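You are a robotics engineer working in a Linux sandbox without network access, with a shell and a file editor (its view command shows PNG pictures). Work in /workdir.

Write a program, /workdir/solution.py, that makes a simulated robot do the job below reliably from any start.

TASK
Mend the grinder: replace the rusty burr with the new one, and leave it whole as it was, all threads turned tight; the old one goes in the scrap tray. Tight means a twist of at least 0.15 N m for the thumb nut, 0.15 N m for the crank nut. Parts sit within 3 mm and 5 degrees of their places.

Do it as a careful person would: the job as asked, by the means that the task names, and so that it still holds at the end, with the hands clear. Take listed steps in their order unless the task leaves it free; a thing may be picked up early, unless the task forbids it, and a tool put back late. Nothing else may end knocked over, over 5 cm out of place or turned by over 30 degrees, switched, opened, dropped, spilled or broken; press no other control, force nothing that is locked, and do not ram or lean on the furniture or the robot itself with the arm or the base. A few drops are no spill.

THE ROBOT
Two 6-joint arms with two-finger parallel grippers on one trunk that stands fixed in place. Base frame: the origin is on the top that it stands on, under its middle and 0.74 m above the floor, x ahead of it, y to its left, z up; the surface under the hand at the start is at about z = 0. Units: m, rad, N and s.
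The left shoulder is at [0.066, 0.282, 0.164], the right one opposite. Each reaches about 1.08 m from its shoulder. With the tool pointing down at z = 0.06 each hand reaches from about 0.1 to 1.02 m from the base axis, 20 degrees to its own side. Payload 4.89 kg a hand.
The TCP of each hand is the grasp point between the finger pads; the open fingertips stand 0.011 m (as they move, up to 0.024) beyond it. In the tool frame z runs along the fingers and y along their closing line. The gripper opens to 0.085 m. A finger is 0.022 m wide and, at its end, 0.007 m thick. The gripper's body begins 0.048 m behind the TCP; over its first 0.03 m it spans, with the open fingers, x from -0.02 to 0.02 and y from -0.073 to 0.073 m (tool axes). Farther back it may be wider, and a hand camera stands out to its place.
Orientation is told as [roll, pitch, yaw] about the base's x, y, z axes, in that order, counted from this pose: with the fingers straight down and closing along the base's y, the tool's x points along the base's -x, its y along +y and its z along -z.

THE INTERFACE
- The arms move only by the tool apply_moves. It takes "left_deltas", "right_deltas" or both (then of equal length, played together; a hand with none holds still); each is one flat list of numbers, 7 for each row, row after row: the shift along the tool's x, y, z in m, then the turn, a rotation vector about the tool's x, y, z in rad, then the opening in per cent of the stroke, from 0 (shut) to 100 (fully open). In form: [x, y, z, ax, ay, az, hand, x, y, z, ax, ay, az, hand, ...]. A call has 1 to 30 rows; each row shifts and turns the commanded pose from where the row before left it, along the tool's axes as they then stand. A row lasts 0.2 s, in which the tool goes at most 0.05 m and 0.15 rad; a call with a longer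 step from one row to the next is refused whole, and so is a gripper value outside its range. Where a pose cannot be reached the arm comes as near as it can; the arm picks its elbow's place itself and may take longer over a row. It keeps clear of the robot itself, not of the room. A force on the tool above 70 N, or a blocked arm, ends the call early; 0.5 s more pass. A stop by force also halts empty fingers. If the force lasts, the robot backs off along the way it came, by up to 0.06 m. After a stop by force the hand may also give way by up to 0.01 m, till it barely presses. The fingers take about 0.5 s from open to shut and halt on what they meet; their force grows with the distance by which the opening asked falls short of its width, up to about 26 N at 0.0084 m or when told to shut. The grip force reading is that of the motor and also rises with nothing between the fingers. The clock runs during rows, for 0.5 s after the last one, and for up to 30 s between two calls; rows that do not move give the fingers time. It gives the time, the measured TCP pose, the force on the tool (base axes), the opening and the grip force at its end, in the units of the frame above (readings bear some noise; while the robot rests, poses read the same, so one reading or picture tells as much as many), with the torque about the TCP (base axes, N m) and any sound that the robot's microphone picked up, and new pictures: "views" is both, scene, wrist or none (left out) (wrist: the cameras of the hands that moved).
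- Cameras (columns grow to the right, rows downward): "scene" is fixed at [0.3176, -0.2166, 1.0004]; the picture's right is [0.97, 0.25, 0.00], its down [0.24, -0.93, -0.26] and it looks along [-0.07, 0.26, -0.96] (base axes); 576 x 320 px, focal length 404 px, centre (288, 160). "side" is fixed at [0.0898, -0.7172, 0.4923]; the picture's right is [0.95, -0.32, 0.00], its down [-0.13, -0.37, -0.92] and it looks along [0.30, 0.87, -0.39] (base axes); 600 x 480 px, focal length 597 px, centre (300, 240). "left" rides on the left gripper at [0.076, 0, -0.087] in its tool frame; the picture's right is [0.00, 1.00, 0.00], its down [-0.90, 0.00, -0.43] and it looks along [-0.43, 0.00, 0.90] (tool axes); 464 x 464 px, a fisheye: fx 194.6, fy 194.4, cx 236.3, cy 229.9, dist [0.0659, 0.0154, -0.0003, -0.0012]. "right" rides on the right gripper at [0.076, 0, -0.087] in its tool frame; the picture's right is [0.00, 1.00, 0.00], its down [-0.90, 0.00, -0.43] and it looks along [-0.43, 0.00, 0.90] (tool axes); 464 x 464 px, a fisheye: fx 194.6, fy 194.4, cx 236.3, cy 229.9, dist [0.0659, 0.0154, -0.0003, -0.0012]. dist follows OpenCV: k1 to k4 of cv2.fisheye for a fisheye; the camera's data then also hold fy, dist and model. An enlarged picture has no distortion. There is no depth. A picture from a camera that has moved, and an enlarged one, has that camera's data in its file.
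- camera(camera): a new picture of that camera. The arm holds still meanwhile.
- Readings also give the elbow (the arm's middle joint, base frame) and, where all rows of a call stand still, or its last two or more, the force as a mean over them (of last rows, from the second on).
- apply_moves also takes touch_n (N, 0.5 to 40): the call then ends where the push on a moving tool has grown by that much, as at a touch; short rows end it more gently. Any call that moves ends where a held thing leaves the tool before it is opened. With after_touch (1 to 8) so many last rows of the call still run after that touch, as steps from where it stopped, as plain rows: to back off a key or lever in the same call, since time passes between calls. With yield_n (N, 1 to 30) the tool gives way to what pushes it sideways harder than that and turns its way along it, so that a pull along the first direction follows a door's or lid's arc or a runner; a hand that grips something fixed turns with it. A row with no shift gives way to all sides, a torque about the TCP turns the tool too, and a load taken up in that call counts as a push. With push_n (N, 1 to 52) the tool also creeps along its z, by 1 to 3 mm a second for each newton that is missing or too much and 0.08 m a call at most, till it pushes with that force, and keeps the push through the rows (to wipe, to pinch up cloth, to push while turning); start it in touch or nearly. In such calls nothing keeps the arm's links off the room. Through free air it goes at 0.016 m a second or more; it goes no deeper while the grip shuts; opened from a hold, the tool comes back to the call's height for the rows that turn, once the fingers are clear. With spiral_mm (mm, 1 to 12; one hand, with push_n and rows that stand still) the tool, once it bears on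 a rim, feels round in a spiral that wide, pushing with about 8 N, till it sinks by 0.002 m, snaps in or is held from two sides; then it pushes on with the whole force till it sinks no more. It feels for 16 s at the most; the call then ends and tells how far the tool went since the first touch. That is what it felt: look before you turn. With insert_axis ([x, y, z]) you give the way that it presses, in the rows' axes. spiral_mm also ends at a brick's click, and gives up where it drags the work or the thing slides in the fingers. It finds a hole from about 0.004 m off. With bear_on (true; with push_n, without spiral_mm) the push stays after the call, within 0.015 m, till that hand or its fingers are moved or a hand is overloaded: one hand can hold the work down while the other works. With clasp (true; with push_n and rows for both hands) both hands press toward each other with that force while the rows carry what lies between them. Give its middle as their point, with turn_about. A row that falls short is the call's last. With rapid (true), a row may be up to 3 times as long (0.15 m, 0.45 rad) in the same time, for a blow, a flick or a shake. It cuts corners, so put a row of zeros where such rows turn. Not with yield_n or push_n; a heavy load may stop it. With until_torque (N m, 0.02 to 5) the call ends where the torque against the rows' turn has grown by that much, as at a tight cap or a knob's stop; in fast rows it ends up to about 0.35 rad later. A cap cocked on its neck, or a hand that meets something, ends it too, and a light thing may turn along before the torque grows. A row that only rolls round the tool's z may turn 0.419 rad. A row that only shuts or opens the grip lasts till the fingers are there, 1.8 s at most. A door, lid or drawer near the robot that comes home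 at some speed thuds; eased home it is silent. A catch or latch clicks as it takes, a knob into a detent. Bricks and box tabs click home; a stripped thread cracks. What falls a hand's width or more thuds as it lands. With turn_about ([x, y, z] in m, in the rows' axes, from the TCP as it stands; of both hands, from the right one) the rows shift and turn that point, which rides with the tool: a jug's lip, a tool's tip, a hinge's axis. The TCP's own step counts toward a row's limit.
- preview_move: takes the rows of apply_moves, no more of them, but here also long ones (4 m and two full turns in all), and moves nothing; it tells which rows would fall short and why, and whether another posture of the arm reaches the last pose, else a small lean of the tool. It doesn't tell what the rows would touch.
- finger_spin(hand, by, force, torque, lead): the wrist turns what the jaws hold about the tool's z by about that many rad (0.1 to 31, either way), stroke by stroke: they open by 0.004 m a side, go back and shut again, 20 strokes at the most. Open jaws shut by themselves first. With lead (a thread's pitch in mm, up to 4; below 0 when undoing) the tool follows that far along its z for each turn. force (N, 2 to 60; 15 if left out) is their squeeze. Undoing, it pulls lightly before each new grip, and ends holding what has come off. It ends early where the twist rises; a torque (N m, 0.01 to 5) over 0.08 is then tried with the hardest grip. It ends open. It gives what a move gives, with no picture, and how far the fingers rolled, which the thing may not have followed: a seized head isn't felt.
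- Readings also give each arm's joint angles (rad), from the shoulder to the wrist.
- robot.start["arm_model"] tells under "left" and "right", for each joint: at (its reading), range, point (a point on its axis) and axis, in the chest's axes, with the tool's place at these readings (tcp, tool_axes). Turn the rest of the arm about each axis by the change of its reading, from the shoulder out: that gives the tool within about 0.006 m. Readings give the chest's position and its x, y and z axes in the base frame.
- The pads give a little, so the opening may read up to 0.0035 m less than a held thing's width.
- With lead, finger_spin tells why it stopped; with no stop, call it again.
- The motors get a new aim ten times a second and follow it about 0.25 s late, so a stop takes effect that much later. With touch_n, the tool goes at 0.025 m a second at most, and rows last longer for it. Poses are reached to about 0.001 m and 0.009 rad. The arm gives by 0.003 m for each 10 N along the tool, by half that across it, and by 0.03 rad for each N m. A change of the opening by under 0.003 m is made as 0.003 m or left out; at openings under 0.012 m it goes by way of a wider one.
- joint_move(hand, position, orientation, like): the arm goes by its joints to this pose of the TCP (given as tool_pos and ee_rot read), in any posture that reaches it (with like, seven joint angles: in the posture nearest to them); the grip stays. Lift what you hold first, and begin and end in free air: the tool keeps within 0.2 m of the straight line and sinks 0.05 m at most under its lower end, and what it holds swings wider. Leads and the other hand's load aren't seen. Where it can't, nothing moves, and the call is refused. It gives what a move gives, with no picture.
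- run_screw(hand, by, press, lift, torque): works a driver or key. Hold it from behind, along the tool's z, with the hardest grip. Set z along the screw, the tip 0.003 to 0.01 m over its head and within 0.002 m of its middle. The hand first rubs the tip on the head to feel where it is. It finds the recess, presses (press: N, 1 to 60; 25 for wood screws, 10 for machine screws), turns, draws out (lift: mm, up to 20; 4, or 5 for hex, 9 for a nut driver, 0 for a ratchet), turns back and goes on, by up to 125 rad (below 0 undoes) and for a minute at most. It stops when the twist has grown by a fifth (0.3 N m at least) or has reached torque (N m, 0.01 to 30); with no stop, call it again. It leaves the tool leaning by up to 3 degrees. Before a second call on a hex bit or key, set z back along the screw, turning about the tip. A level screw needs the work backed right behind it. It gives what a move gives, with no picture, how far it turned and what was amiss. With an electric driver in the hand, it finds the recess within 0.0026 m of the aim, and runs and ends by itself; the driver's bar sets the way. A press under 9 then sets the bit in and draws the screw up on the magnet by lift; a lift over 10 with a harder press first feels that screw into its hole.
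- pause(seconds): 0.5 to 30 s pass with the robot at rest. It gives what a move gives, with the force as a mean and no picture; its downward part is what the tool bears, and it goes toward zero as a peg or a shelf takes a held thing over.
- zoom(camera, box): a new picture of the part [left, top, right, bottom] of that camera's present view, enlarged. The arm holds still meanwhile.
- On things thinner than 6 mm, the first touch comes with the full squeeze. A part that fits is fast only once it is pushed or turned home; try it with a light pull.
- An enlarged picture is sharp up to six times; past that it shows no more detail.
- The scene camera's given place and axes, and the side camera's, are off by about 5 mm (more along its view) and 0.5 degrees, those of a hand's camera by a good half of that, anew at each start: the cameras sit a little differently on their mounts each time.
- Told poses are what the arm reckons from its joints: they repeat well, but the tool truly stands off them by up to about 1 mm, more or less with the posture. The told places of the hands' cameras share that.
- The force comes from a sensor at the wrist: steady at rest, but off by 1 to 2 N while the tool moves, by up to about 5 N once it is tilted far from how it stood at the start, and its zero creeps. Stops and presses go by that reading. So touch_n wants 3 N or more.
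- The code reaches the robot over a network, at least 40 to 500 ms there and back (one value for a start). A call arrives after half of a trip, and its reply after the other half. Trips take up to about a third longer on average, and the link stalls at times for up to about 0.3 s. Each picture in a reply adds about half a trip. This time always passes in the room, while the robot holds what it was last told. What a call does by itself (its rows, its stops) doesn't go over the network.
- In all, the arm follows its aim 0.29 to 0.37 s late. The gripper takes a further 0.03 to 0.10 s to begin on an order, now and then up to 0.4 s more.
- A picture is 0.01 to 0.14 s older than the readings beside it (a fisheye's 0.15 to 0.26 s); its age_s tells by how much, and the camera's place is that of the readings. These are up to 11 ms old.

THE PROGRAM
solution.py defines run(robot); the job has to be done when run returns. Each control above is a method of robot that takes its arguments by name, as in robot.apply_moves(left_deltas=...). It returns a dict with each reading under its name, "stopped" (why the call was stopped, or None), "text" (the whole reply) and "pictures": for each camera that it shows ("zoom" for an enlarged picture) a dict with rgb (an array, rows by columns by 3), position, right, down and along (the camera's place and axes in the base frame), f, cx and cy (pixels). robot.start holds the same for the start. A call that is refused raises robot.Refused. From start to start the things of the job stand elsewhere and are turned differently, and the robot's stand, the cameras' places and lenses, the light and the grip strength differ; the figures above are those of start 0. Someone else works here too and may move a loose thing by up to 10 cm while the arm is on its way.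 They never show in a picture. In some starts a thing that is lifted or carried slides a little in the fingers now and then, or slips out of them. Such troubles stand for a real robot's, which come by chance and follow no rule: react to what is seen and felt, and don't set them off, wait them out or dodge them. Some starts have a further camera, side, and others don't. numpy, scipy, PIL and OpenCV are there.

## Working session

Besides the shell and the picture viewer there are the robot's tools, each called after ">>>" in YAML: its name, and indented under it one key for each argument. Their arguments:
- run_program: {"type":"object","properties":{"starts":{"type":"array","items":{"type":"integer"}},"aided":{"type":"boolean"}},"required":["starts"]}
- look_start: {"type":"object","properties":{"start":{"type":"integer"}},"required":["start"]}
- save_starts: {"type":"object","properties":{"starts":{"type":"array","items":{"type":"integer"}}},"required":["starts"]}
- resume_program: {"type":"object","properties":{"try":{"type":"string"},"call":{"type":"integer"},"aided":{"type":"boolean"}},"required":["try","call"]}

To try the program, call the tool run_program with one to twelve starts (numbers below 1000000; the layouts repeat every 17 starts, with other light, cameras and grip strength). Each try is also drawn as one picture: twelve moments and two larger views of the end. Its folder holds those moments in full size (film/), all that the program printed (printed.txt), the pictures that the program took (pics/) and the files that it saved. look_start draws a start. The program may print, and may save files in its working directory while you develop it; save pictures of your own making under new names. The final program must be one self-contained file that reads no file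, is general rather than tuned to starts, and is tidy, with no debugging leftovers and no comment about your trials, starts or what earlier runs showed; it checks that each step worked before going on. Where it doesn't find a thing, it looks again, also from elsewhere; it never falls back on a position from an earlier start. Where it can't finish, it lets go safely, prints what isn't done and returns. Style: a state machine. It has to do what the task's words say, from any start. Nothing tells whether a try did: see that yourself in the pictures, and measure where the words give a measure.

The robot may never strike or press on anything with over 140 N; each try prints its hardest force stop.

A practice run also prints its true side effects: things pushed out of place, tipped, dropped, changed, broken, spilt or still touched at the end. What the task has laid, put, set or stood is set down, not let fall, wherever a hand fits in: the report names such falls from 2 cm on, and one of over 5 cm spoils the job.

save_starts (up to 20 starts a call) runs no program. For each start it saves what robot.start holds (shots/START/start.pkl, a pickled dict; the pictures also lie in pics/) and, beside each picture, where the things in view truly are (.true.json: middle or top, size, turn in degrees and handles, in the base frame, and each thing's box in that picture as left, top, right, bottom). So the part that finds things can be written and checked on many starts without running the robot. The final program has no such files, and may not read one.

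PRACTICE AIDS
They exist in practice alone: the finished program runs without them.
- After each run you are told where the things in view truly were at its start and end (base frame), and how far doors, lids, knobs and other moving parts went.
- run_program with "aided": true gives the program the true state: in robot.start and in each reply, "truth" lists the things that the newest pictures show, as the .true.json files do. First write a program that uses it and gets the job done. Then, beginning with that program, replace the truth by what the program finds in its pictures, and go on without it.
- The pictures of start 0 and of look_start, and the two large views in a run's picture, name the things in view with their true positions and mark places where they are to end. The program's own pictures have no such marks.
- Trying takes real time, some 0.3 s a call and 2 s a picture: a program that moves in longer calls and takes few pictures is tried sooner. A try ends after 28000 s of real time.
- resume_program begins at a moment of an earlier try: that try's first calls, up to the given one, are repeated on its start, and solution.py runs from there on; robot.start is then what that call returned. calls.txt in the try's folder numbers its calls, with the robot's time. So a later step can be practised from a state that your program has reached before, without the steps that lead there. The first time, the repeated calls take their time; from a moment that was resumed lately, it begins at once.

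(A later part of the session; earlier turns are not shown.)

```bash
cd /workdir && cat src/50_arm.py src/55_sight.py dev/debug.py dev/build.sh
```

```text
# ---------------------------------------------------------------- an arm, its gripper and its camera

ROWS_PER_CALL = 30
ROUTE_MARGIN = 0.015
HOMES = {'left': tool_pose((0.42, 0.42, 0.40), 0), 'right': tool_pose((0.42, -0.38, 0.40), 0)}


class Link:
    """The robot, and its newest readings."""

    def __init__(self, robot):
        self.robot = robot
        self.readings = dict(robot.start)

    def call(self, control, **arguments):
        try:
            reply = getattr(self.robot, control)(**arguments)
        except self.robot.Refused as refusal:
            raise Trouble(f'{control} was refused: {refusal}')
        self.readings.update(reply)
        return reply


class Arm:
    def __init__(self, link, scene, side):
        self.link, self.scene, self.side = link, scene, side
        self.other = None
        self.aim = self.pose
        self.station = HOMES[side]
        self.width = min(self.reading('opening'), STROKE)
        self.load, self.hold = None, None
        self.lens = View(link.readings['pictures'][side])
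        self.mount = self.pose.inverse() @ self.lens.told
        self.correction = ORIGIN
        self.table_tone = None
        self.at_rest = True

    # readings

    def reading(self, name):
        return self.link.readings[f'{self.side}_{name}']

    @property
    def pose(self):
        return Pose(vec(*self.reading('tool_pos')),
                    Rotation.from_euler('xyz', self.reading('ee_rot')).as_matrix() @ TOOL_DOWN)

    def rest(self):
        if not self.at_rest:
            self.link.call('pause', seconds=0.5)
            self.at_rest = True

    def force(self):
        self.rest()
        return vec(*self.reading('wrist_force'))

    def twist(self):
        self.rest()
        return self.reading('torque')[2]

    def picture(self, point=None, size=0.0):
        """A new picture; with a point, an enlarged one that reaches about size to each side of it."""
        self.rest()
        if point is None:
            return View(self.link.call('camera', camera=self.side)['pictures'][self.side], self.correction)
        local = (self.pose @ self.mount @ self.correction).inverse().apply(point)
        half = np.clip(self.lens.focal[0] * size / np.linalg.norm(local), 39, 150)
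        pixel = self.lens.centre + self.lens.focal * image_plane(local, self.lens.dist)
        u, v = np.clip(pixel, half, len(self.lens.rgb) - half)
        box = [int(round(edge)) for edge in (u - half, v - half, u + half, v + half)]
        return View(self.link.call('zoom', camera=self.side, box=box)['pictures']['zoom'], self.correction)

    # planning

    def spheres(self, pose):
        posture = Posture(self.side, [pose])
        hand = posture.carried(np.vstack([HAND_SPHERES, finger_spheres(self.width)]))
        return np.hstack([hand, posture.wrist, posture.fore, posture.upper])[0]

    def room(self, poses, width=None, ignore=(), working=True):
        """The clearance along a run of tool poses; below zero where the arm cannot stand so.

        At working poses the fingers need only not touch, and the other arm counts as at its station.
        """
        posture = Posture(self.side, poses)
        if posture.slack < (0.05 if working else 0.0):
            return -1.0
        ignore = (*ignore, self.load)
        fingers = posture.carried(finger_spheres(self.width if width is None else width))
        hand = posture.carried(HAND_SPHERES)
        if working:
            above_table = np.hstack([fingers, hand, posture.wrist]) @ vec(0, 0, 1, -1)
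            if min(self.scene.room(fingers, ignore), above_table.min()) < -0.0005:
                return -1.0
        else:
            load = placed(self.load.spheres, self.hold) if self.load else NOTHING
            hand = np.hstack([hand, fingers, posture.carried(load)])
        outer = np.hstack([hand, posture.wrist])
        whole = np.hstack([outer, posture.fore, posture.upper])
        return min(self.scene.room(whole, ignore),
                   gap(whole, self.other.spheres(self.other.station if working else self.other.aim)) - 0.01,
                   gap(outer, FIXTURES), gap(outer, posture.upper), gap(hand, posture.fore[:, :6]),
                   1.0 if working else float((hand @ vec(0, 0, 1, -1)).min()))

    def route(self, goal):
        """The lowest free way to the goal: straight up, across, straight down."""
        def room(poses):
            return self.room(poses, working=False)

        start = self.aim
        least_up, least_down = (min(ROUTE_MARGIN, room([pose])) - 0.003 for pose in (start, goal))
        top = max(start.p[2], goal.p[2])
        for height in (*(top + np.arange(0, 0.36, 0.025)), *np.arange(top - 0.025, 0.1, -0.025)):
            over_start, over_goal = (Pose(at_height(pose.p, height), pose.R) for pose in (start, goal))
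            up, down = glide(start, over_start), glide(over_goal, goal)
            if room(up) < least_up or room(down) < least_down:
                continue
            for bulge, whole_turns in itertools.product((0, 0.08, 0.16), (0, 1, -1)):
                across = glide(over_start, over_goal, whole_turns=whole_turns)
                if bulge:
                    middle = across[(len(across) - 1) // 2].shifted(vec(bulge, 0, 0))
                    across = glide(over_start, middle) + glide(middle, over_goal)
                if room([over_start] + across) >= ROUTE_MARGIN:
                    return up + [over_start] + across + [over_goal] + down
        raise Trouble(f'the {self.side} arm finds no free way')

    def neutral_yaw(self, point):
        """The yaw of an upright tool at that point with its last joint in the middle of its range."""
        return float(Posture(self.side, [tool_pose(point, 0)]).azimuth[0])

    def effort(self, goal):
        """Roughly how many rows it takes to get there."""
        rolls = [Posture(self.side, [pose]).roll[0] for pose in (self.aim, goal)]
        return max(np.linalg.norm(goal.p - self.aim.p) / 0.04, abs(rolls[0] - rolls[1]) / 0.14)

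    # moving

    def play(self, poses, widths=None, **stops):
        """Go through the poses, one a row; returns why the move was stopped, or None."""
        widths = widths or [self.width] * len(poses)
        for first in range(0, len(poses), ROWS_PER_CALL):
            rows = []
            for pose, self.width in zip(poses[first:first + ROWS_PER_CALL], widths[first:]):
                step, self.aim = self.aim.inverse() @ pose, pose
                rows += [round(float(v), 6) for v in (*step.p, *rotvec_of(step.R), 100 * self.width / STROKE)]
            self.at_rest = False
            stopped = self.link.call('apply_moves', **{f'{self.side}_deltas': rows}, **stops)['stopped']
            if stopped:
                self.aim = self.pose
                return stopped
        return None

    def follow(self, poses):
        """Go through free air."""
        stopped = self.play(poses)
        if stopped or np.linalg.norm(self.pose.p - self.aim.p) > 0.008:
            self.aim = self.pose
            raise Trouble(f'the {self.side} arm was stopped on its way: {stopped}')
        self.check_load()

    def move(self, goal, step=0.03):
        self.follow(glide(self.aim, goal, step))

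    def rise(self, height, step=0.03):
        self.move(self.aim.shifted(UP * height), step)

    def reach(self, goal, step=0.02):
        """Move there, and take out what the joints leave over."""
        self.move(goal, step)
        for _ in range(3):
            self.rest()
            error = goal.inverse() @ self.pose
            askew = np.linalg.norm(rotvec_of(error.R)) > 0.005
            if np.linalg.norm(error.p) < 0.0004 and not askew:
                break
            self.aim = Pose((self.pose.p + goal.p) / 2, self.pose.R if askew else goal.R)
            self.move(goal)

    def feel(self, goal, step=0.001, force=4.0):
        """Creep toward the goal; true if something was touched on the way."""
        return self.play(glide(self.aim, goal, step), touch_n=force) is not None

    def travel(self, goal):
        if np.linalg.norm(self.other.aim.p - self.other.station.p) > 0.02:
            self.other.follow(self.other.route(self.other.station))
        self.follow(self.route(goal))

    def roll(self, angle, rise=0.0, rate=0.4, width=None, **stops):
        """Turn about the upright tool's axis, anticlockwise from above; a new width is set first."""
        count = max(1, math.ceil(abs(angle) / rate))
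        poses = [self.aim @ Pose.upright(-UP * rise * i / count, -angle * i / count)
                 for i in range(0 if width is not None else 1, count + 1)]
        self.width = self.width if width is None else width
        return self.play(poses, **stops)

    def open(self, width):
        self.load = None
        if abs(width - self.width) > 0.001:
            self.play([self.aim], [min(width, STROKE)])

    def grip(self, thing):
        self.play([self.aim], [0.0])
        self.check_width(thing)

    def check_width(self, thing):
        if not -0.005 < self.reading('opening') - thing.width < 0.003:
            raise Trouble(f'the {thing.name} is not in the {self.side} fingers')

    def check_load(self):
        if self.load:
            self.scene.poses[self.load] = self.pose @ self.hold
            self.check_width(self.load)

    def take(self, thing):
        """The gripped thing now goes with the hand."""
        self.load, self.hold = thing, self.pose.inverse() @ self.scene.poses[thing]
        self.scene.mounted.discard(thing)

    def carrying_to(self, pose):
        """The tool pose that brings the load to that pose."""
        return pose @ self.hold.inverse()

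    # looking

    def look_down(self, point, height, size=None):
        """A picture from straight above the point: enlarged if a size is given, else the whole view."""
        options = []
        for pitch, yaw in itertools.product((0.0, 0.45), tool_yaw(self.aim) + np.arange(12) * TURN / 12):
            axes = tool_axes(yaw, pitch)
            options.append(Pose(point + UP * height - axes @ self.mount.p, axes))
        options.sort(key=lambda pose: self.effort(pose) + 200 * (1 + pose.axis[2]))
        self.travel(choose(options, self.room_to_pass, 'place to look from'))
        return self.picture(point, size) if size else self.picture()

    def room_to_pass(self, pose):
        """The clearance at a pose that a route is to end at."""
        posture = Posture(self.side, [pose])
        load = placed(self.load.spheres, self.hold) if self.load else NOTHING
        ends = posture.carried(np.vstack([finger_spheres(self.width), load]))
        return min(self.room([pose]), self.scene.room(ends, [self.load]))


def choose(options, room, what, ample=0.025, least=0.004):
    """The first option with ample room, else the roomiest."""
    best, most = None, least
    for option in options:
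        clearance = room(option)
        if clearance >= ample:
            return option
        if clearance > most:
            best, most = option, clearance
    if best is None:
        raise Trouble(f'there is no {what}')
    return best


# ---------------------------------------------------------------- finding things

FLAT = (0.003, 0.003, 0.0005, 0.002, 0.002, 0.05)
LOOSE = (0.003, 0.003, 0.003, 0.1, 0.1, 0.1)
WORK_AREA = vec(0.38, 0, 0), 0.5


def turns(period, count):
    return np.arange(count) * period / count


def around(yaw, reach, count):
    return yaw + np.linspace(-reach, reach, count)


def fit(outline, view, guess, radius, yaws, freedom=FLAT, cell=0.0005, count=2):
    """Search near the guess and refine; returns the pose that matches best, and how well."""
    fits = [refine(outline, [view], pose, freedom) for _, pose in search(outline, view, guess, radius, yaws, cell, count)]
    return max(fits, key=lambda result: result[1])


def nearest_twin(pose, yaw, period):
    """The pose, turned by its symmetry to lie nearest to that yaw."""
    return pose @ Pose.upright([0, 0, 0], wrap(pose.yaw - yaw, period) - wrap(pose.yaw - yaw))


def solve_mounting(sightings, guess):
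    """A hand camera's mounting error, and a point's place, from views of that point at a known height."""
    def unpack(x):
        return Pose(x[:3] * 0.004, rotation(x[3:6] * 0.005)), guess + x[6:] * [0.01, 0.01, 0.0001]

    def misfit(x):
        correction, point = unpack(x)
        errors = [image_plane((camera @ correction).inverse().apply(point)) - image_plane(local)
                  for camera, local in sightings]
        return np.concatenate([np.ravel(errors) / 0.001, x])

    solution = least_squares(misfit, np.zeros(9))
    return (*unpack(solution.x), float(np.abs(solution.fun[:-9]).max()) * 0.001)


# ================================================================ development wrapper (not in the final file)
import pickle, os, traceback, time, io, glob, json
np.set_printoptions(precision=4, suppress=True, linewidth=170)
_LOG = []
_S = dict(calls=0, pics=0, truth={}, job=None)
def log(*a):
    s = ' '.join(str(np.round(x, 4)) if isinstance(x, (float, np.floating, np.ndarray)) else str(x) for x in a)
    with open('log.txt', 'a') as f: f.write('[%d %.0fs] %s\n' % (_S['calls'], _S['job'].link.readings['clock'] if _S['job'] else 0, s))
_call = Link.call
def _logged_call(self, control, **kw):
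    t = time.process_time()
    r = _call(self, control, **kw); _S['calls'] += 1
    skip = ('clock', 'left_', 'right_', 'chest', 'left joints', 'right joints')
    extra = [l for l in r['text'].split('\n') if l and not l.startswith(skip)]
    if control in ('apply_moves', 'pause', 'joint_move') and (r['stopped'] or any('sound' in l or 'heard' in l or 'short' in l for l in extra)): log('   STOP/SOUND', (r['stopped'] or '')[:70], [l[:150] for l in extra if not l.startswith('stopped')])
    with open('trace.txt', 'a') as f:
        f.write('%d %s %s t=%.1f ' % (_S['calls'], control, {k: (len(v)//7 if k.endswith('deltas') else v) for k, v in kw.items()}, r.get('clock', 0)) + ' | '.join('%s %s %s F%s T%s w%s q%s' % (h[0], r[h+'_tool_pos'], r[h+'_ee_rot'], r[h+'_wrist_force'], r[h+'_torque'], r[h+'_opening'], r[h+'_joint angles'][-1]) for h in ('left', 'right') if h+'_tool_pos' in r) + ' ' + str(extra)[:200] + '\n')
    for t in r.get('truth') or []:
        n = t['name']
        if n == 'thumb nut': _S['truth'].setdefault('tn', []).append(t); _S['truth']['tn'] = _S['truth']['tn'][-2:]
        _S['truth'][n] = t
    if r.get('pictures'):
        _S['lastpic'] = list(r['pictures'].values())[0]; _S['lasttruth'] = r.get('truth')
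    return r
Link.call = _logged_call
_picture = Arm.picture
def _saved_picture(self, point=None, size=0.0):
    v = _picture(self, point, size); _S['pics'] += 1; v.number = _S['calls']; v.truth = _S['lasttruth']
    os.makedirs('v', exist_ok=True)
    pickle.dump(dict(pic=_S['lastpic'], corr=(self.correction.p, self.correction.R), tool=(self.pose.p, self.pose.R), side=self.side, truth=v.truth, tone=self.table_tone), open('v/%04d.pkl' % v.number, 'wb'))
    return v
Arm.picture = _saved_picture
_NAMES = {'box': 'grinder box', 'crank': 'grinder crank', 'hopper': 'grinder hopper', 'spindle': 'grinder spindle', 'new burr': 'burr', 'leaflet': 'grinder leaflet', 'board': 'spares board', 'first thumb nut': 'thumb nut', 'second thumb nut': 'thumb nut', 'tip': 'grinder spindle'}
def _note(self, name, *a):
    if a and isinstance(a[0], View):
        v, o, p, m = a[:4]
        im = np.clip(v.rgb * 1.4, 0, 255).astype(np.uint8).copy()
        for u, w in v.project(o.placed(p).points):
            if abs(u) < 3000 and abs(w) < 3000: cv2.circle(im, (int(u * 16), int(w * 16)), 16, (0, 255, 0), -1, cv2.LINE_AA, 4)
        cv2.imwrite('v/%04d_%s.jpg' % (v.number, name.replace(' ', '_')), im[..., ::-1])
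        pickle.dump((p.p, p.R), open('v/%04d_%s.pose' % (v.number, name.replace(' ', '_')), 'wb'))
        n = name.replace('held ', ''); n = _NAMES.get(n, n)
        T = sorted([t for t in (v.truth or []) if t['name'] == n and 'centre' in t], key=lambda t: flat_distance(t['centre'], p.p))
        log(name, 'm=%.2f' % m, np.round(p.p * 1000, 1), 'yaw %.1f tilt %.1f' % (math.degrees(p.yaw), math.degrees(p.tilt)),
            ('d=%s' % np.round((p.p - a[4].p) * 1000, 1)) if len(a) > 4 else '', ('| T %s %s %s' % (T[0]['centre'], T[0]['yaw'], T[0]['tilt'])) if T else '')
    else: log(name, *a)
Job.note = _note
_THINGS = {t.name: t for t in list(globals().values()) + list(THUMB_NUTS) if isinstance(t, Thing)}
class _P(pickle.Pickler):
    def persistent_id(self, o):
        if isinstance(o, Thing): return ('thing', o.name)
        if o is _S['robot']: return ('robot',)
        if isinstance(o, type) and o.__name__ in ('Job', 'Arm', 'Link', 'Scene', 'Pose', 'View', 'State') and o is globals().get(o.__name__): return ('class', o.__name__)
class _U(pickle.Unpickler):
    def persistent_load(self, k): return _THINGS[k[1]] if k[0] == 'thing' else _S['robot'] if k[0] == 'robot' else globals()[k[1]]
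def checkpoint(job, i):
    os.makedirs('ck', exist_ok=True)
    job.link.readings['pictures'] = {}
    with open('ck/%.2f_%.4f.ck' % (job.link.readings['clock'], job.link.readings['left_tool_pos'][0]), 'wb') as f: _P(f).dump((job, i, _S['calls']))
def restore(robot):
    s = robot.start
    if s['clock'] < 0.01: return Job(robot), 0
    best = None
    for f in glob.glob('/workdir/runs/*/ck/*.ck'):
        c, x = map(float, os.path.basename(f)[:-3].split('_'))
        d = abs(c - s['clock']) + 100 * abs(x - s['left_tool_pos'][0])
        if best is None or d < best[0]: best = (d, f)
    job, i, _S['calls'] = _U(open(best[1], 'rb')).load()
    job.link.readings.update(s); print('restored', best)
    return job, i
def run(robot):
    _S['robot'] = robot
    job, first = restore(robot); _S['job'] = job
    try:
        for i in range(first, len(STEPS)):
            if i >= STOP_AT: break
            name, *args = STEPS[i]
            checkpoint(job, i); log('=====', i, name, *[a.name for a in args])
            getattr(job, name)(*args)
        checkpoint(job, i); print('END', i, 'calls', _S['calls'])
    except Exception as e:
        log(traceback.format_exc()); print('FAIL', name, repr(e)[:200], 'calls', _S['calls'])
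#!/bin/bash
# usage: build.sh [stop_at] [extra file]
cd /workdir; cat src/*.py dev/debug.py > solution.py; echo "STOP_AT = ${1:-99}" >> solution.py; [ -n "$2" ] && cat $2 >> solution.py; python3 -c "import solution" && wc -l solution.py
```

```bash
cd /workdir && sed -n 1,330p src/60_job.py
```

```text
# ---------------------------------------------------------------- the job

TWIST = 0.23
BURR_LEAN = 0.87
KNOB_LEAN = -1.13


def upright_grasps(x, z, yaws):
    return [tool_pose((x, 0, z), yaw) for yaw in yaws]


def burr_grasp(yaw):
    """The hand leans, camera on top, so that the spindle passes between the camera and the fingers."""
    return tool_pose((0, 0, -0.013), yaw, BURR_LEAN) @ Pose.upright([0, 0, -0.012])


GRIP_HEIGHTS = {CRANK_NUT: 0.011, THUMB_NUTS[0]: 0.0155, THUMB_NUTS[1]: 0.0155}
HOPPER_GRASPS = upright_grasps(0, 0.096, (0, math.pi))
CRANK_GRASPS = upright_grasps(0.028, 0.010, (0,))
BURR_GRASPS = [burr_grasp(yaw) for yaw in turns(TURN, 24)]
REST_HEIGHTS = {CRANK_NUT: NUT_HEIGHT, THUMB_NUTS[0]: NUT_HEIGHT, THUMB_NUTS[1]: NUT_HEIGHT,
                CRANK: HUB_HEIGHT, HOPPER: 0.0}


class Job:
    def __init__(self, robot):
        self.link, self.scene = Link(robot), Scene()
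        self.poses = self.scene.poses
        self.arms = self.left, self.right = [Arm(self.link, self.scene, side) for side in ('left', 'right')]
        self.left.other, self.right.other = self.right, self.left
        self.crank_yaw = 0.0
        self.worker = {}

    # ------------------------------------------------------------ looking

    def seat(self, thing):
        """Where a part belongs, as the box and the spindle now stand."""
        box = self.poses[BOX]
        if thing is HOPPER:
            return box.shifted(UP * BOX_TOP)
        if thing in THUMB_NUTS:
            return box @ Pose.upright(UP * BOX_TOP, math.pi * THUMB_NUTS.index(thing)) \
                @ Pose.upright((STUD_RADIUS, 0, THUMB_NUT_TOP - BOX_TOP))
        spindle = self.poses[SPINDLE]
        height = {CRANK_NUT: CRANK_NUT_TOP, CRANK: HUB_TOP}.get(thing, BURR_TOP)
        return Pose.upright(at_height(spindle.p, height), spindle.yaw)

    def box_outline(self):
        """The edges of the box and of what is mounted on it, in the box's axes."""
        outline = BOX.outline
        if HOPPER in self.scene.mounted:
            outline += HOPPER.outline.placed(Pose.upright(UP * BOX_TOP))
        else:
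            outline += ring(0.0215, BOX_TOP, 20)
        for thing, x in zip(THUMB_NUTS, (STUD_RADIUS, -STUD_RADIUS)):
            mounted = thing in self.scene.mounted
            outline += ring(0.012, THUMB_NUT_TOP, 16, x=x) if mounted else ring(0.003, STUD_TOP, 16, -1, x)
        return outline

    def scan(self, thing, arm, view, area=WORK_AREA):
        """The best match for one of the large things in a whole picture: (score, pose)."""
        if thing is LEAFLET:
            return search(LEAFLET.outline, view, *area, turns(TURN, 120), 0.006)[0]
        if thing is BOX:
            return search(self.box_outline(), view, *area, turns(math.pi, 36), 0.003)[0]
        view = view.coloured(RED if thing is TRAY else GREY, arm.table_tone)
        return search(thing.outline, view, *area, turns(math.pi, 36), 0.004)[0]

    def locate_box(self, arm):
        box = self.poses[BOX]
        view = arm.look_down(box.p + UP * BOX_TOP, 0.29, 0.115)
        pose, match = fit(self.box_outline(), view, box.p, 0.02, around(box.yaw, 0.15, 11), cell=0.001)
        self.note('box', view, self.box_outline(), pose, match)
        if match < 0.3:
            raise Trouble('the grinder is not where it was')
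        self.scene.move_box(pose)
        return view

    def locate_crank(self, arm, view):
        """The way that the mounted crank points."""
        hub = self.poses[CRANK].p
        _, pose = search(CRANK.outline, view.coloured(RED, arm.table_tone), hub, 0.001, turns(TURN, 180), 0.001)[0]
        pose, match = refine(CRANK.outline, [view], Pose.upright(hub, pose.yaw), (0, 0.0005, 0.001, 0, 0, 0.05))
        self.note('crank', view, CRANK.outline, pose, match)
        if match < 0.3:
            raise Trouble('the crank is not on the spindle')
        self.set_crank_yaw(pose.yaw)

    def set_crank_yaw(self, yaw):
        for thing in (SPINDLE, CRANK):
            self.poses[thing] = Pose.upright(self.poses[thing].p, yaw)

    def sight(self, arm, thing, radius=0.01, freedom=FLAT, view=None):
        """Measure a thing again from where the hand stands."""
        guess = self.poses[thing]
        outline = FINE.get(thing, thing.outline)
        size = np.hypot(*outline.points[:, :2].T).max() * (1.0 if thing is HOPPER else 0.7) + radius
        middle = guess.apply(outline.points.mean(0))
        view = view or arm.picture(middle, size)
        yaws = (guess.yaw,) if thing in GRIP_HEIGHTS else around(guess.yaw, 0.2, 11)
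        pose, match = fit(outline, view, guess.p, radius, yaws, freedom, cell=0.0004)
        self.note(thing.name, view, outline, pose, match)
        if match < 0.35:
            raise Trouble(f'the {thing.name} is not where it was')
        self.poses[thing] = pose
        return pose

    def measure_load(self, arm):
        """See how the load sits in the fingers."""
        thing = arm.load
        outline = FINE.get(thing, thing.outline)
        size = np.hypot(*outline.points[:, :2].T).max() * (1.0 if thing is HOPPER else 0.7) + 0.008
        view = arm.picture((arm.pose @ arm.hold).apply(outline.points.mean(0)), size)
        guess = arm.pose @ arm.hold
        starts = [guess] + [Pose(pose.p, guess.R) for _, pose in search(outline, view, guess.p, 0.006, (guess.yaw,), 0.0004)]
        pose, match = max((refine(outline, [view], start, LOOSE) for start in starts), key=lambda result: result[1])
        self.note('held ' + thing.name, view, outline, pose, match, guess)
        if match < 0.35:
            raise Trouble(f'the {thing.name} is not seen in the fingers')
        if thing in GRIP_HEIGHTS:
            pose = Pose(pose.p, swing(guess.axis, pose.axis) @ guess.R)
        arm.hold = arm.pose.inverse() @ pose
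        self.poses[thing] = pose

    def note(self, *arguments):
        pass

    # ------------------------------------------------------------ first look

    def survey(self):
        views = []
        for arm, y in ((self.right, -0.12), (self.left, 0.18)):
            arm.travel(tool_pose((0.38, y, 0.38), 0))
            views.insert(0, arm.picture())
            arm.table_tone = views[0].table_tone()
        self.scene.mounted = {SPINDLE, OLD_BURR, HOPPER, *THUMB_NUTS, CRANK, CRANK_NUT}
        found = {}
        for thing in (BOX, TRAY, BOARD, LEAFLET):
            score, found[thing] = max((self.scan(thing, arm, view) for arm, view in zip(self.arms, views)),
                                      key=lambda result: result[0])
            self.note(thing.name, views[thing is TRAY], thing.outline, found[thing], score)
            if score < 0.4:
                raise Trouble(f'the {thing.name} is not in sight')
        self.poses.update(found)
        self.poses[SPINDLE] = self.poses[BOX].shifted(UP * SPINDLE_TOP)
        for thing in self.scene.mounted - {SPINDLE}:
            self.poses[thing] = self.seat(thing)
        self.locate_crank(self.left, self.locate_box(self.left))
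        self.crank_yaw = self.poses[CRANK].yaw

    def calibrate(self):
        """Measure how each hand camera sits, by looking at the crank nut from all round."""
        for arm in self.arms[::-1]:
            sightings = []
            neutral = arm.neutral_yaw(self.poses[CRANK_NUT].p)
            for turn, offset in ((2.1, (0.05, 0.03, 0.05)), (2.1, (0, 0, 0.05)), (0, (0, 0, 0.05)), (0, (0, 0, 0.1)),
                                 (0, (0.076, 0, 0.06)), (-2.1, (0, 0, 0.05)), (-2.1, (0.05, -0.03, 0.05))):
                nut_top = self.poses[CRANK_NUT].p
                arm.travel(tool_pose(Pose.upright(nut_top, neutral + turn).apply(offset), neutral + turn))
                view = arm.picture(nut_top, 0.025)
                toward = unit(nut_top - view.pose.p)
                seen, match = max((fit(CRANK_NUT.outline, view, nut_top + depth * toward, 0.015, (0,),
                                       (0.003, 0.003, 0.004, 0, 0, 0), count=1) for depth in np.linspace(-0.012, 0.012, 5)),
                                  key=lambda result: result[1])
                self.note('crank nut', view, CRANK_NUT.outline, seen, match)
                if match > 0.5:
                    sightings.append((view.told, view.pose.inverse().apply(seen.p)))
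            arm.correction, nut_top, error = solve_mounting(sightings, nut_top)
            self.note('calibration', arm.correction.p, rotvec_of(arm.correction.R), nut_top, error)
            if error > 0.006:
                arm.correction = ORIGIN
                raise Trouble(f'the {arm.side} camera\'s views do not agree')
            self.poses[CRANK_NUT] = Pose.upright(nut_top)
        self.locate_crank(self.left, self.locate_box(self.left))
        self.find_new_burr(self.left)

    def find_new_burr(self, arm):
        board = self.poses[BOARD]
        view = arm.look_down(board.p, 0.28, 0.12)
        board, match = fit(BOARD.outline, view, board.p, 0.02, around(board.yaw, 0.1, 5), cell=0.002)
        self.note('board', view, BOARD.outline, board, match)
        self.poses[BOARD] = board
        score, pose = search(NEW_BURR.outline, view, at_height(board.p, 0.037), 0.11, turns(math.pi / 2, 6), 0.001)[0]
        self.note('new burr', view, NEW_BURR.outline, pose, score)
        self.poses[NEW_BURR] = pose

    def measure_burr(self, arm):
        """The burr may lean on the board's edge: two close views give its place and its lean."""
        guess = self.poses[NEW_BURR]
        views = [arm.look_down(guess.p, 0.17, 0.03)]
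        first, match = fit(NEW_BURR.outline, views[0], guess.p, 0.015, turns(math.pi / 2, 9),
                           (0.002, 0.002, 0.005, 0.3, 0.3, 0.1), cell=0.0007, count=3)
        self.note('new burr', views[0], NEW_BURR.outline, first, match)
        sideways = [arm.aim.shifted(0.07 * heading(tool_yaw(arm.aim) + turn))
                    for turn in (math.pi, 2.3, -2.3, 1.57, -1.57, 0.8, -0.8)]
        arm.travel(choose(sideways, arm.room_to_pass, 'second place to look from'))
        views.append(arm.picture(first.p, 0.03))
        square = rectangle(0.013, 0.013, count=10, sign=1)
        fits = []
        for depth in np.arange(-0.012, 0.0121, 0.004):
            start = first.shifted(unit(first.p - views[0].pose.p) * depth)
            fits.append(refine(square, views, start, (0.003, 0.003, 0.004, 0.3, 0.3, 0.1), (14, 12, 10, 8, 6, 4, 3, 2.5)))
        pose, match = max(fits, key=lambda result: result[1])
        self.note('new burr', views[1], NEW_BURR.outline, pose, match)
        if match < 0.5:
            raise Trouble('the new burr is not clearly seen')
        self.poses[NEW_BURR] = pose

    # ------------------------------------------------------------ picking up and setting down

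    def approach(self, arm, thing, grasp, height=0.04):
        """Hover over the thing, measure it again, and bring the open fingers round it."""
        arm.open(thing.width + 0.02)
        arm.travel((self.poses[thing] @ grasp).shifted(UP * height))
        pose = self.sight(arm, thing, freedom=LOOSE if thing is CRANK else FLAT)
        goal = Pose.upright(pose.p, pose.yaw) @ grasp if thing is not CRANK else pose @ grasp
        goal = goal.shifted(UP * max(0.0, 0.0245 - goal.p[2]))
        arm.reach(goal.shifted(UP * 0.016))
        if arm.feel(goal, step=0.004, force=6):
            arm.rise(0.02)
            raise Trouble(f'the fingers met something at the {thing.name}')
        arm.reach(goal)

    def lift(self, arm, thing, tight, height):
        """Lift the gripped thing: warily over the stretch where it may catch, then on to that height."""
        arm.take(thing)
        start = arm.aim
        if tight and arm.feel(start.shifted(UP * tight), step=0.004, force=9):
            raise Trouble(f'the {thing.name} does not come free')
        arm.move(start.shifted(UP * height), 0.015)

    def set_down(self, arm, pose, opening=0.012):
        """Lower the load till it stands at that pose, let go and come away."""
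        thing = arm.load
        arm.travel(arm.carrying_to(pose.shifted(UP * 0.03)))
        self.measure_load(arm)
        arm.reach(arm.carrying_to(pose.shifted(UP * 0.006)))
        arm.feel(arm.carrying_to(pose.shifted(-UP * 0.0015)))
        arm.check_load()
        self.note('set down', thing.name, self.poses[thing].p - pose.p, arm.force())
        if self.poses[thing].p[2] > pose.p[2] + 0.004:
            arm.rise(0.03)
            raise Trouble(f'the {thing.name} met something before it stood')
        arm.open(thing.width + opening)
        arm.rise(0.04)
        self.poses[thing] = pose

    def park(self, arm):
        """Set the load down on a free patch of the table."""
        thing, start = arm.load, self.poses[arm.load]
        yaws = start.yaw + (np.array([0, 1, -1, 2, -2, 3, -3]) * (0.5 if thing in (CRANK, HOPPER) else 0.9))
        spots = [vec(x, y, REST_HEIGHTS[thing]) for x in np.arange(0.1, 0.61, 0.025) for y in np.arange(-0.4, 0.41, 0.025)]
        side = 1 if arm is self.left else -1
        spots.sort(key=lambda spot: flat_distance(spot, start.p) - 0.2 * side * np.clip(spot[1] - start.p[1], -0.1, 0.1))

        def room(pose):
            spheres = placed(thing.spheres, pose)
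            free = min(self.scene.room(spheres, [thing]) - 0.015, gap(spheres, FIXTURES) - 0.07,
                       gap(spheres, placed(NEW_BURR.spheres, self.poses[NEW_BURR])) - 0.07)
            return free if free < 0.004 else min(free, arm.room([arm.carrying_to(pose)], thing.width + 0.03) - 0.01)

        self.set_down(arm, choose((Pose.upright(spot, yaw) for spot in spots for yaw in yaws), room,
                                  f'free place for the {thing.name}', ample=0.02))

    def assign(self, thing, grasps, room):
        """The arm and grasp that have the most room, the left arm first."""
        options = [(arm, grasp) for arm in self.arms for grasp in sorted(grasps, key=lambda grasp: arm.effort(self.poses[thing] @ grasp))]
        self.worker[thing] = choose(options, lambda option: room(*option), f'way to grip the {thing.name}')
        return self.worker[thing]

    def fetch(self, thing):
        """Pick a parked part up again."""
        arm, grasp = self.worker[thing]
        if thing in GRIP_HEIGHTS:
            options = sorted(upright_grasps(0, GRIP_HEIGHTS[thing], turns(TURN, 12)),
                             key=lambda grasp: arm.effort(self.poses[thing] @ grasp))
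            grasp = choose(options, lambda grasp: arm.room([self.poses[thing] @ grasp], thing.width + 0.02, [thing]),
                           f'way to grip the {thing.name}')
        self.approach(arm, thing, grasp)
        arm.grip(thing)
        self.lift(arm, thing, 0, 0.03)
        return arm

    def insert(self, arm, seat, entry, slack=0.0015):
        """Lower the load onto its seat from that height above it, feeling for the way if it catches."""
        thing = arm.load
        arm.travel(arm.carrying_to(seat.shifted(UP * (entry + 0.02))))
        self.measure_load(arm)
        arm.reach(arm.carrying_to(seat.shifted(UP * entry)))
        nudges = [ORIGIN] + [Pose.upright(heading(turn) * size) for size in (0.001, 0.002) for turn in turns(TURN, 6)]
        for nudge in nudges:
            target = seat @ nudge
            height = (arm.pose @ arm.hold).p[2] - seat.p[2]
            if nudge is not ORIGIN:
                arm.rise(0.003)
                arm.reach(arm.carrying_to(target.shifted(UP * (height + 0.003))))
            arm.feel(arm.carrying_to(target.shifted(-UP * 0.002)), step=0.002, force=5)
            arm.check_load()
            height = self.poses[thing].p[2] - seat.p[2]
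            self.note('insert', thing.name, nudge.p, height, arm.force(), arm.reading('torque'))
            if height < slack:
                return
        raise Trouble(f'the {thing.name} does not go onto its seat')

    def release(self, arm, rise, opening=0.012):
        thing = arm.load
        arm.open(thing.width + opening)
        arm.rise(rise, 0.015)
        self.scene.mounted.add(thing)

    # ------------------------------------------------------------ the crank as a handle on the spindle

    def crank_nut_grasp(self, turn=0.0):
        nut_pose = self.poses[CRANK_NUT]
        return tool_pose(UP * GRIP_HEIGHTS[CRANK_NUT], self.left.neutral_yaw(nut_pose.p) + turn - nut_pose.yaw)

    def swing_crank(self, yaw):
        """Turn the crank to point that way, by its nut and only the way that tightens it."""
        angle = (self.poses[CRANK].yaw - yaw) % TURN
        if abs(wrap(angle)) < 0.04:
            return
        count = math.ceil(angle / 5.4)
        self.approach(self.left, CRANK_NUT, self.crank_nut_grasp(angle / count / 2))
        for stroke in range(count):
            if stroke:
                self.left.roll(angle / count)
            self.left.grip(CRANK_NUT)
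            self.left.roll(-angle / count, rate=0.25)
```

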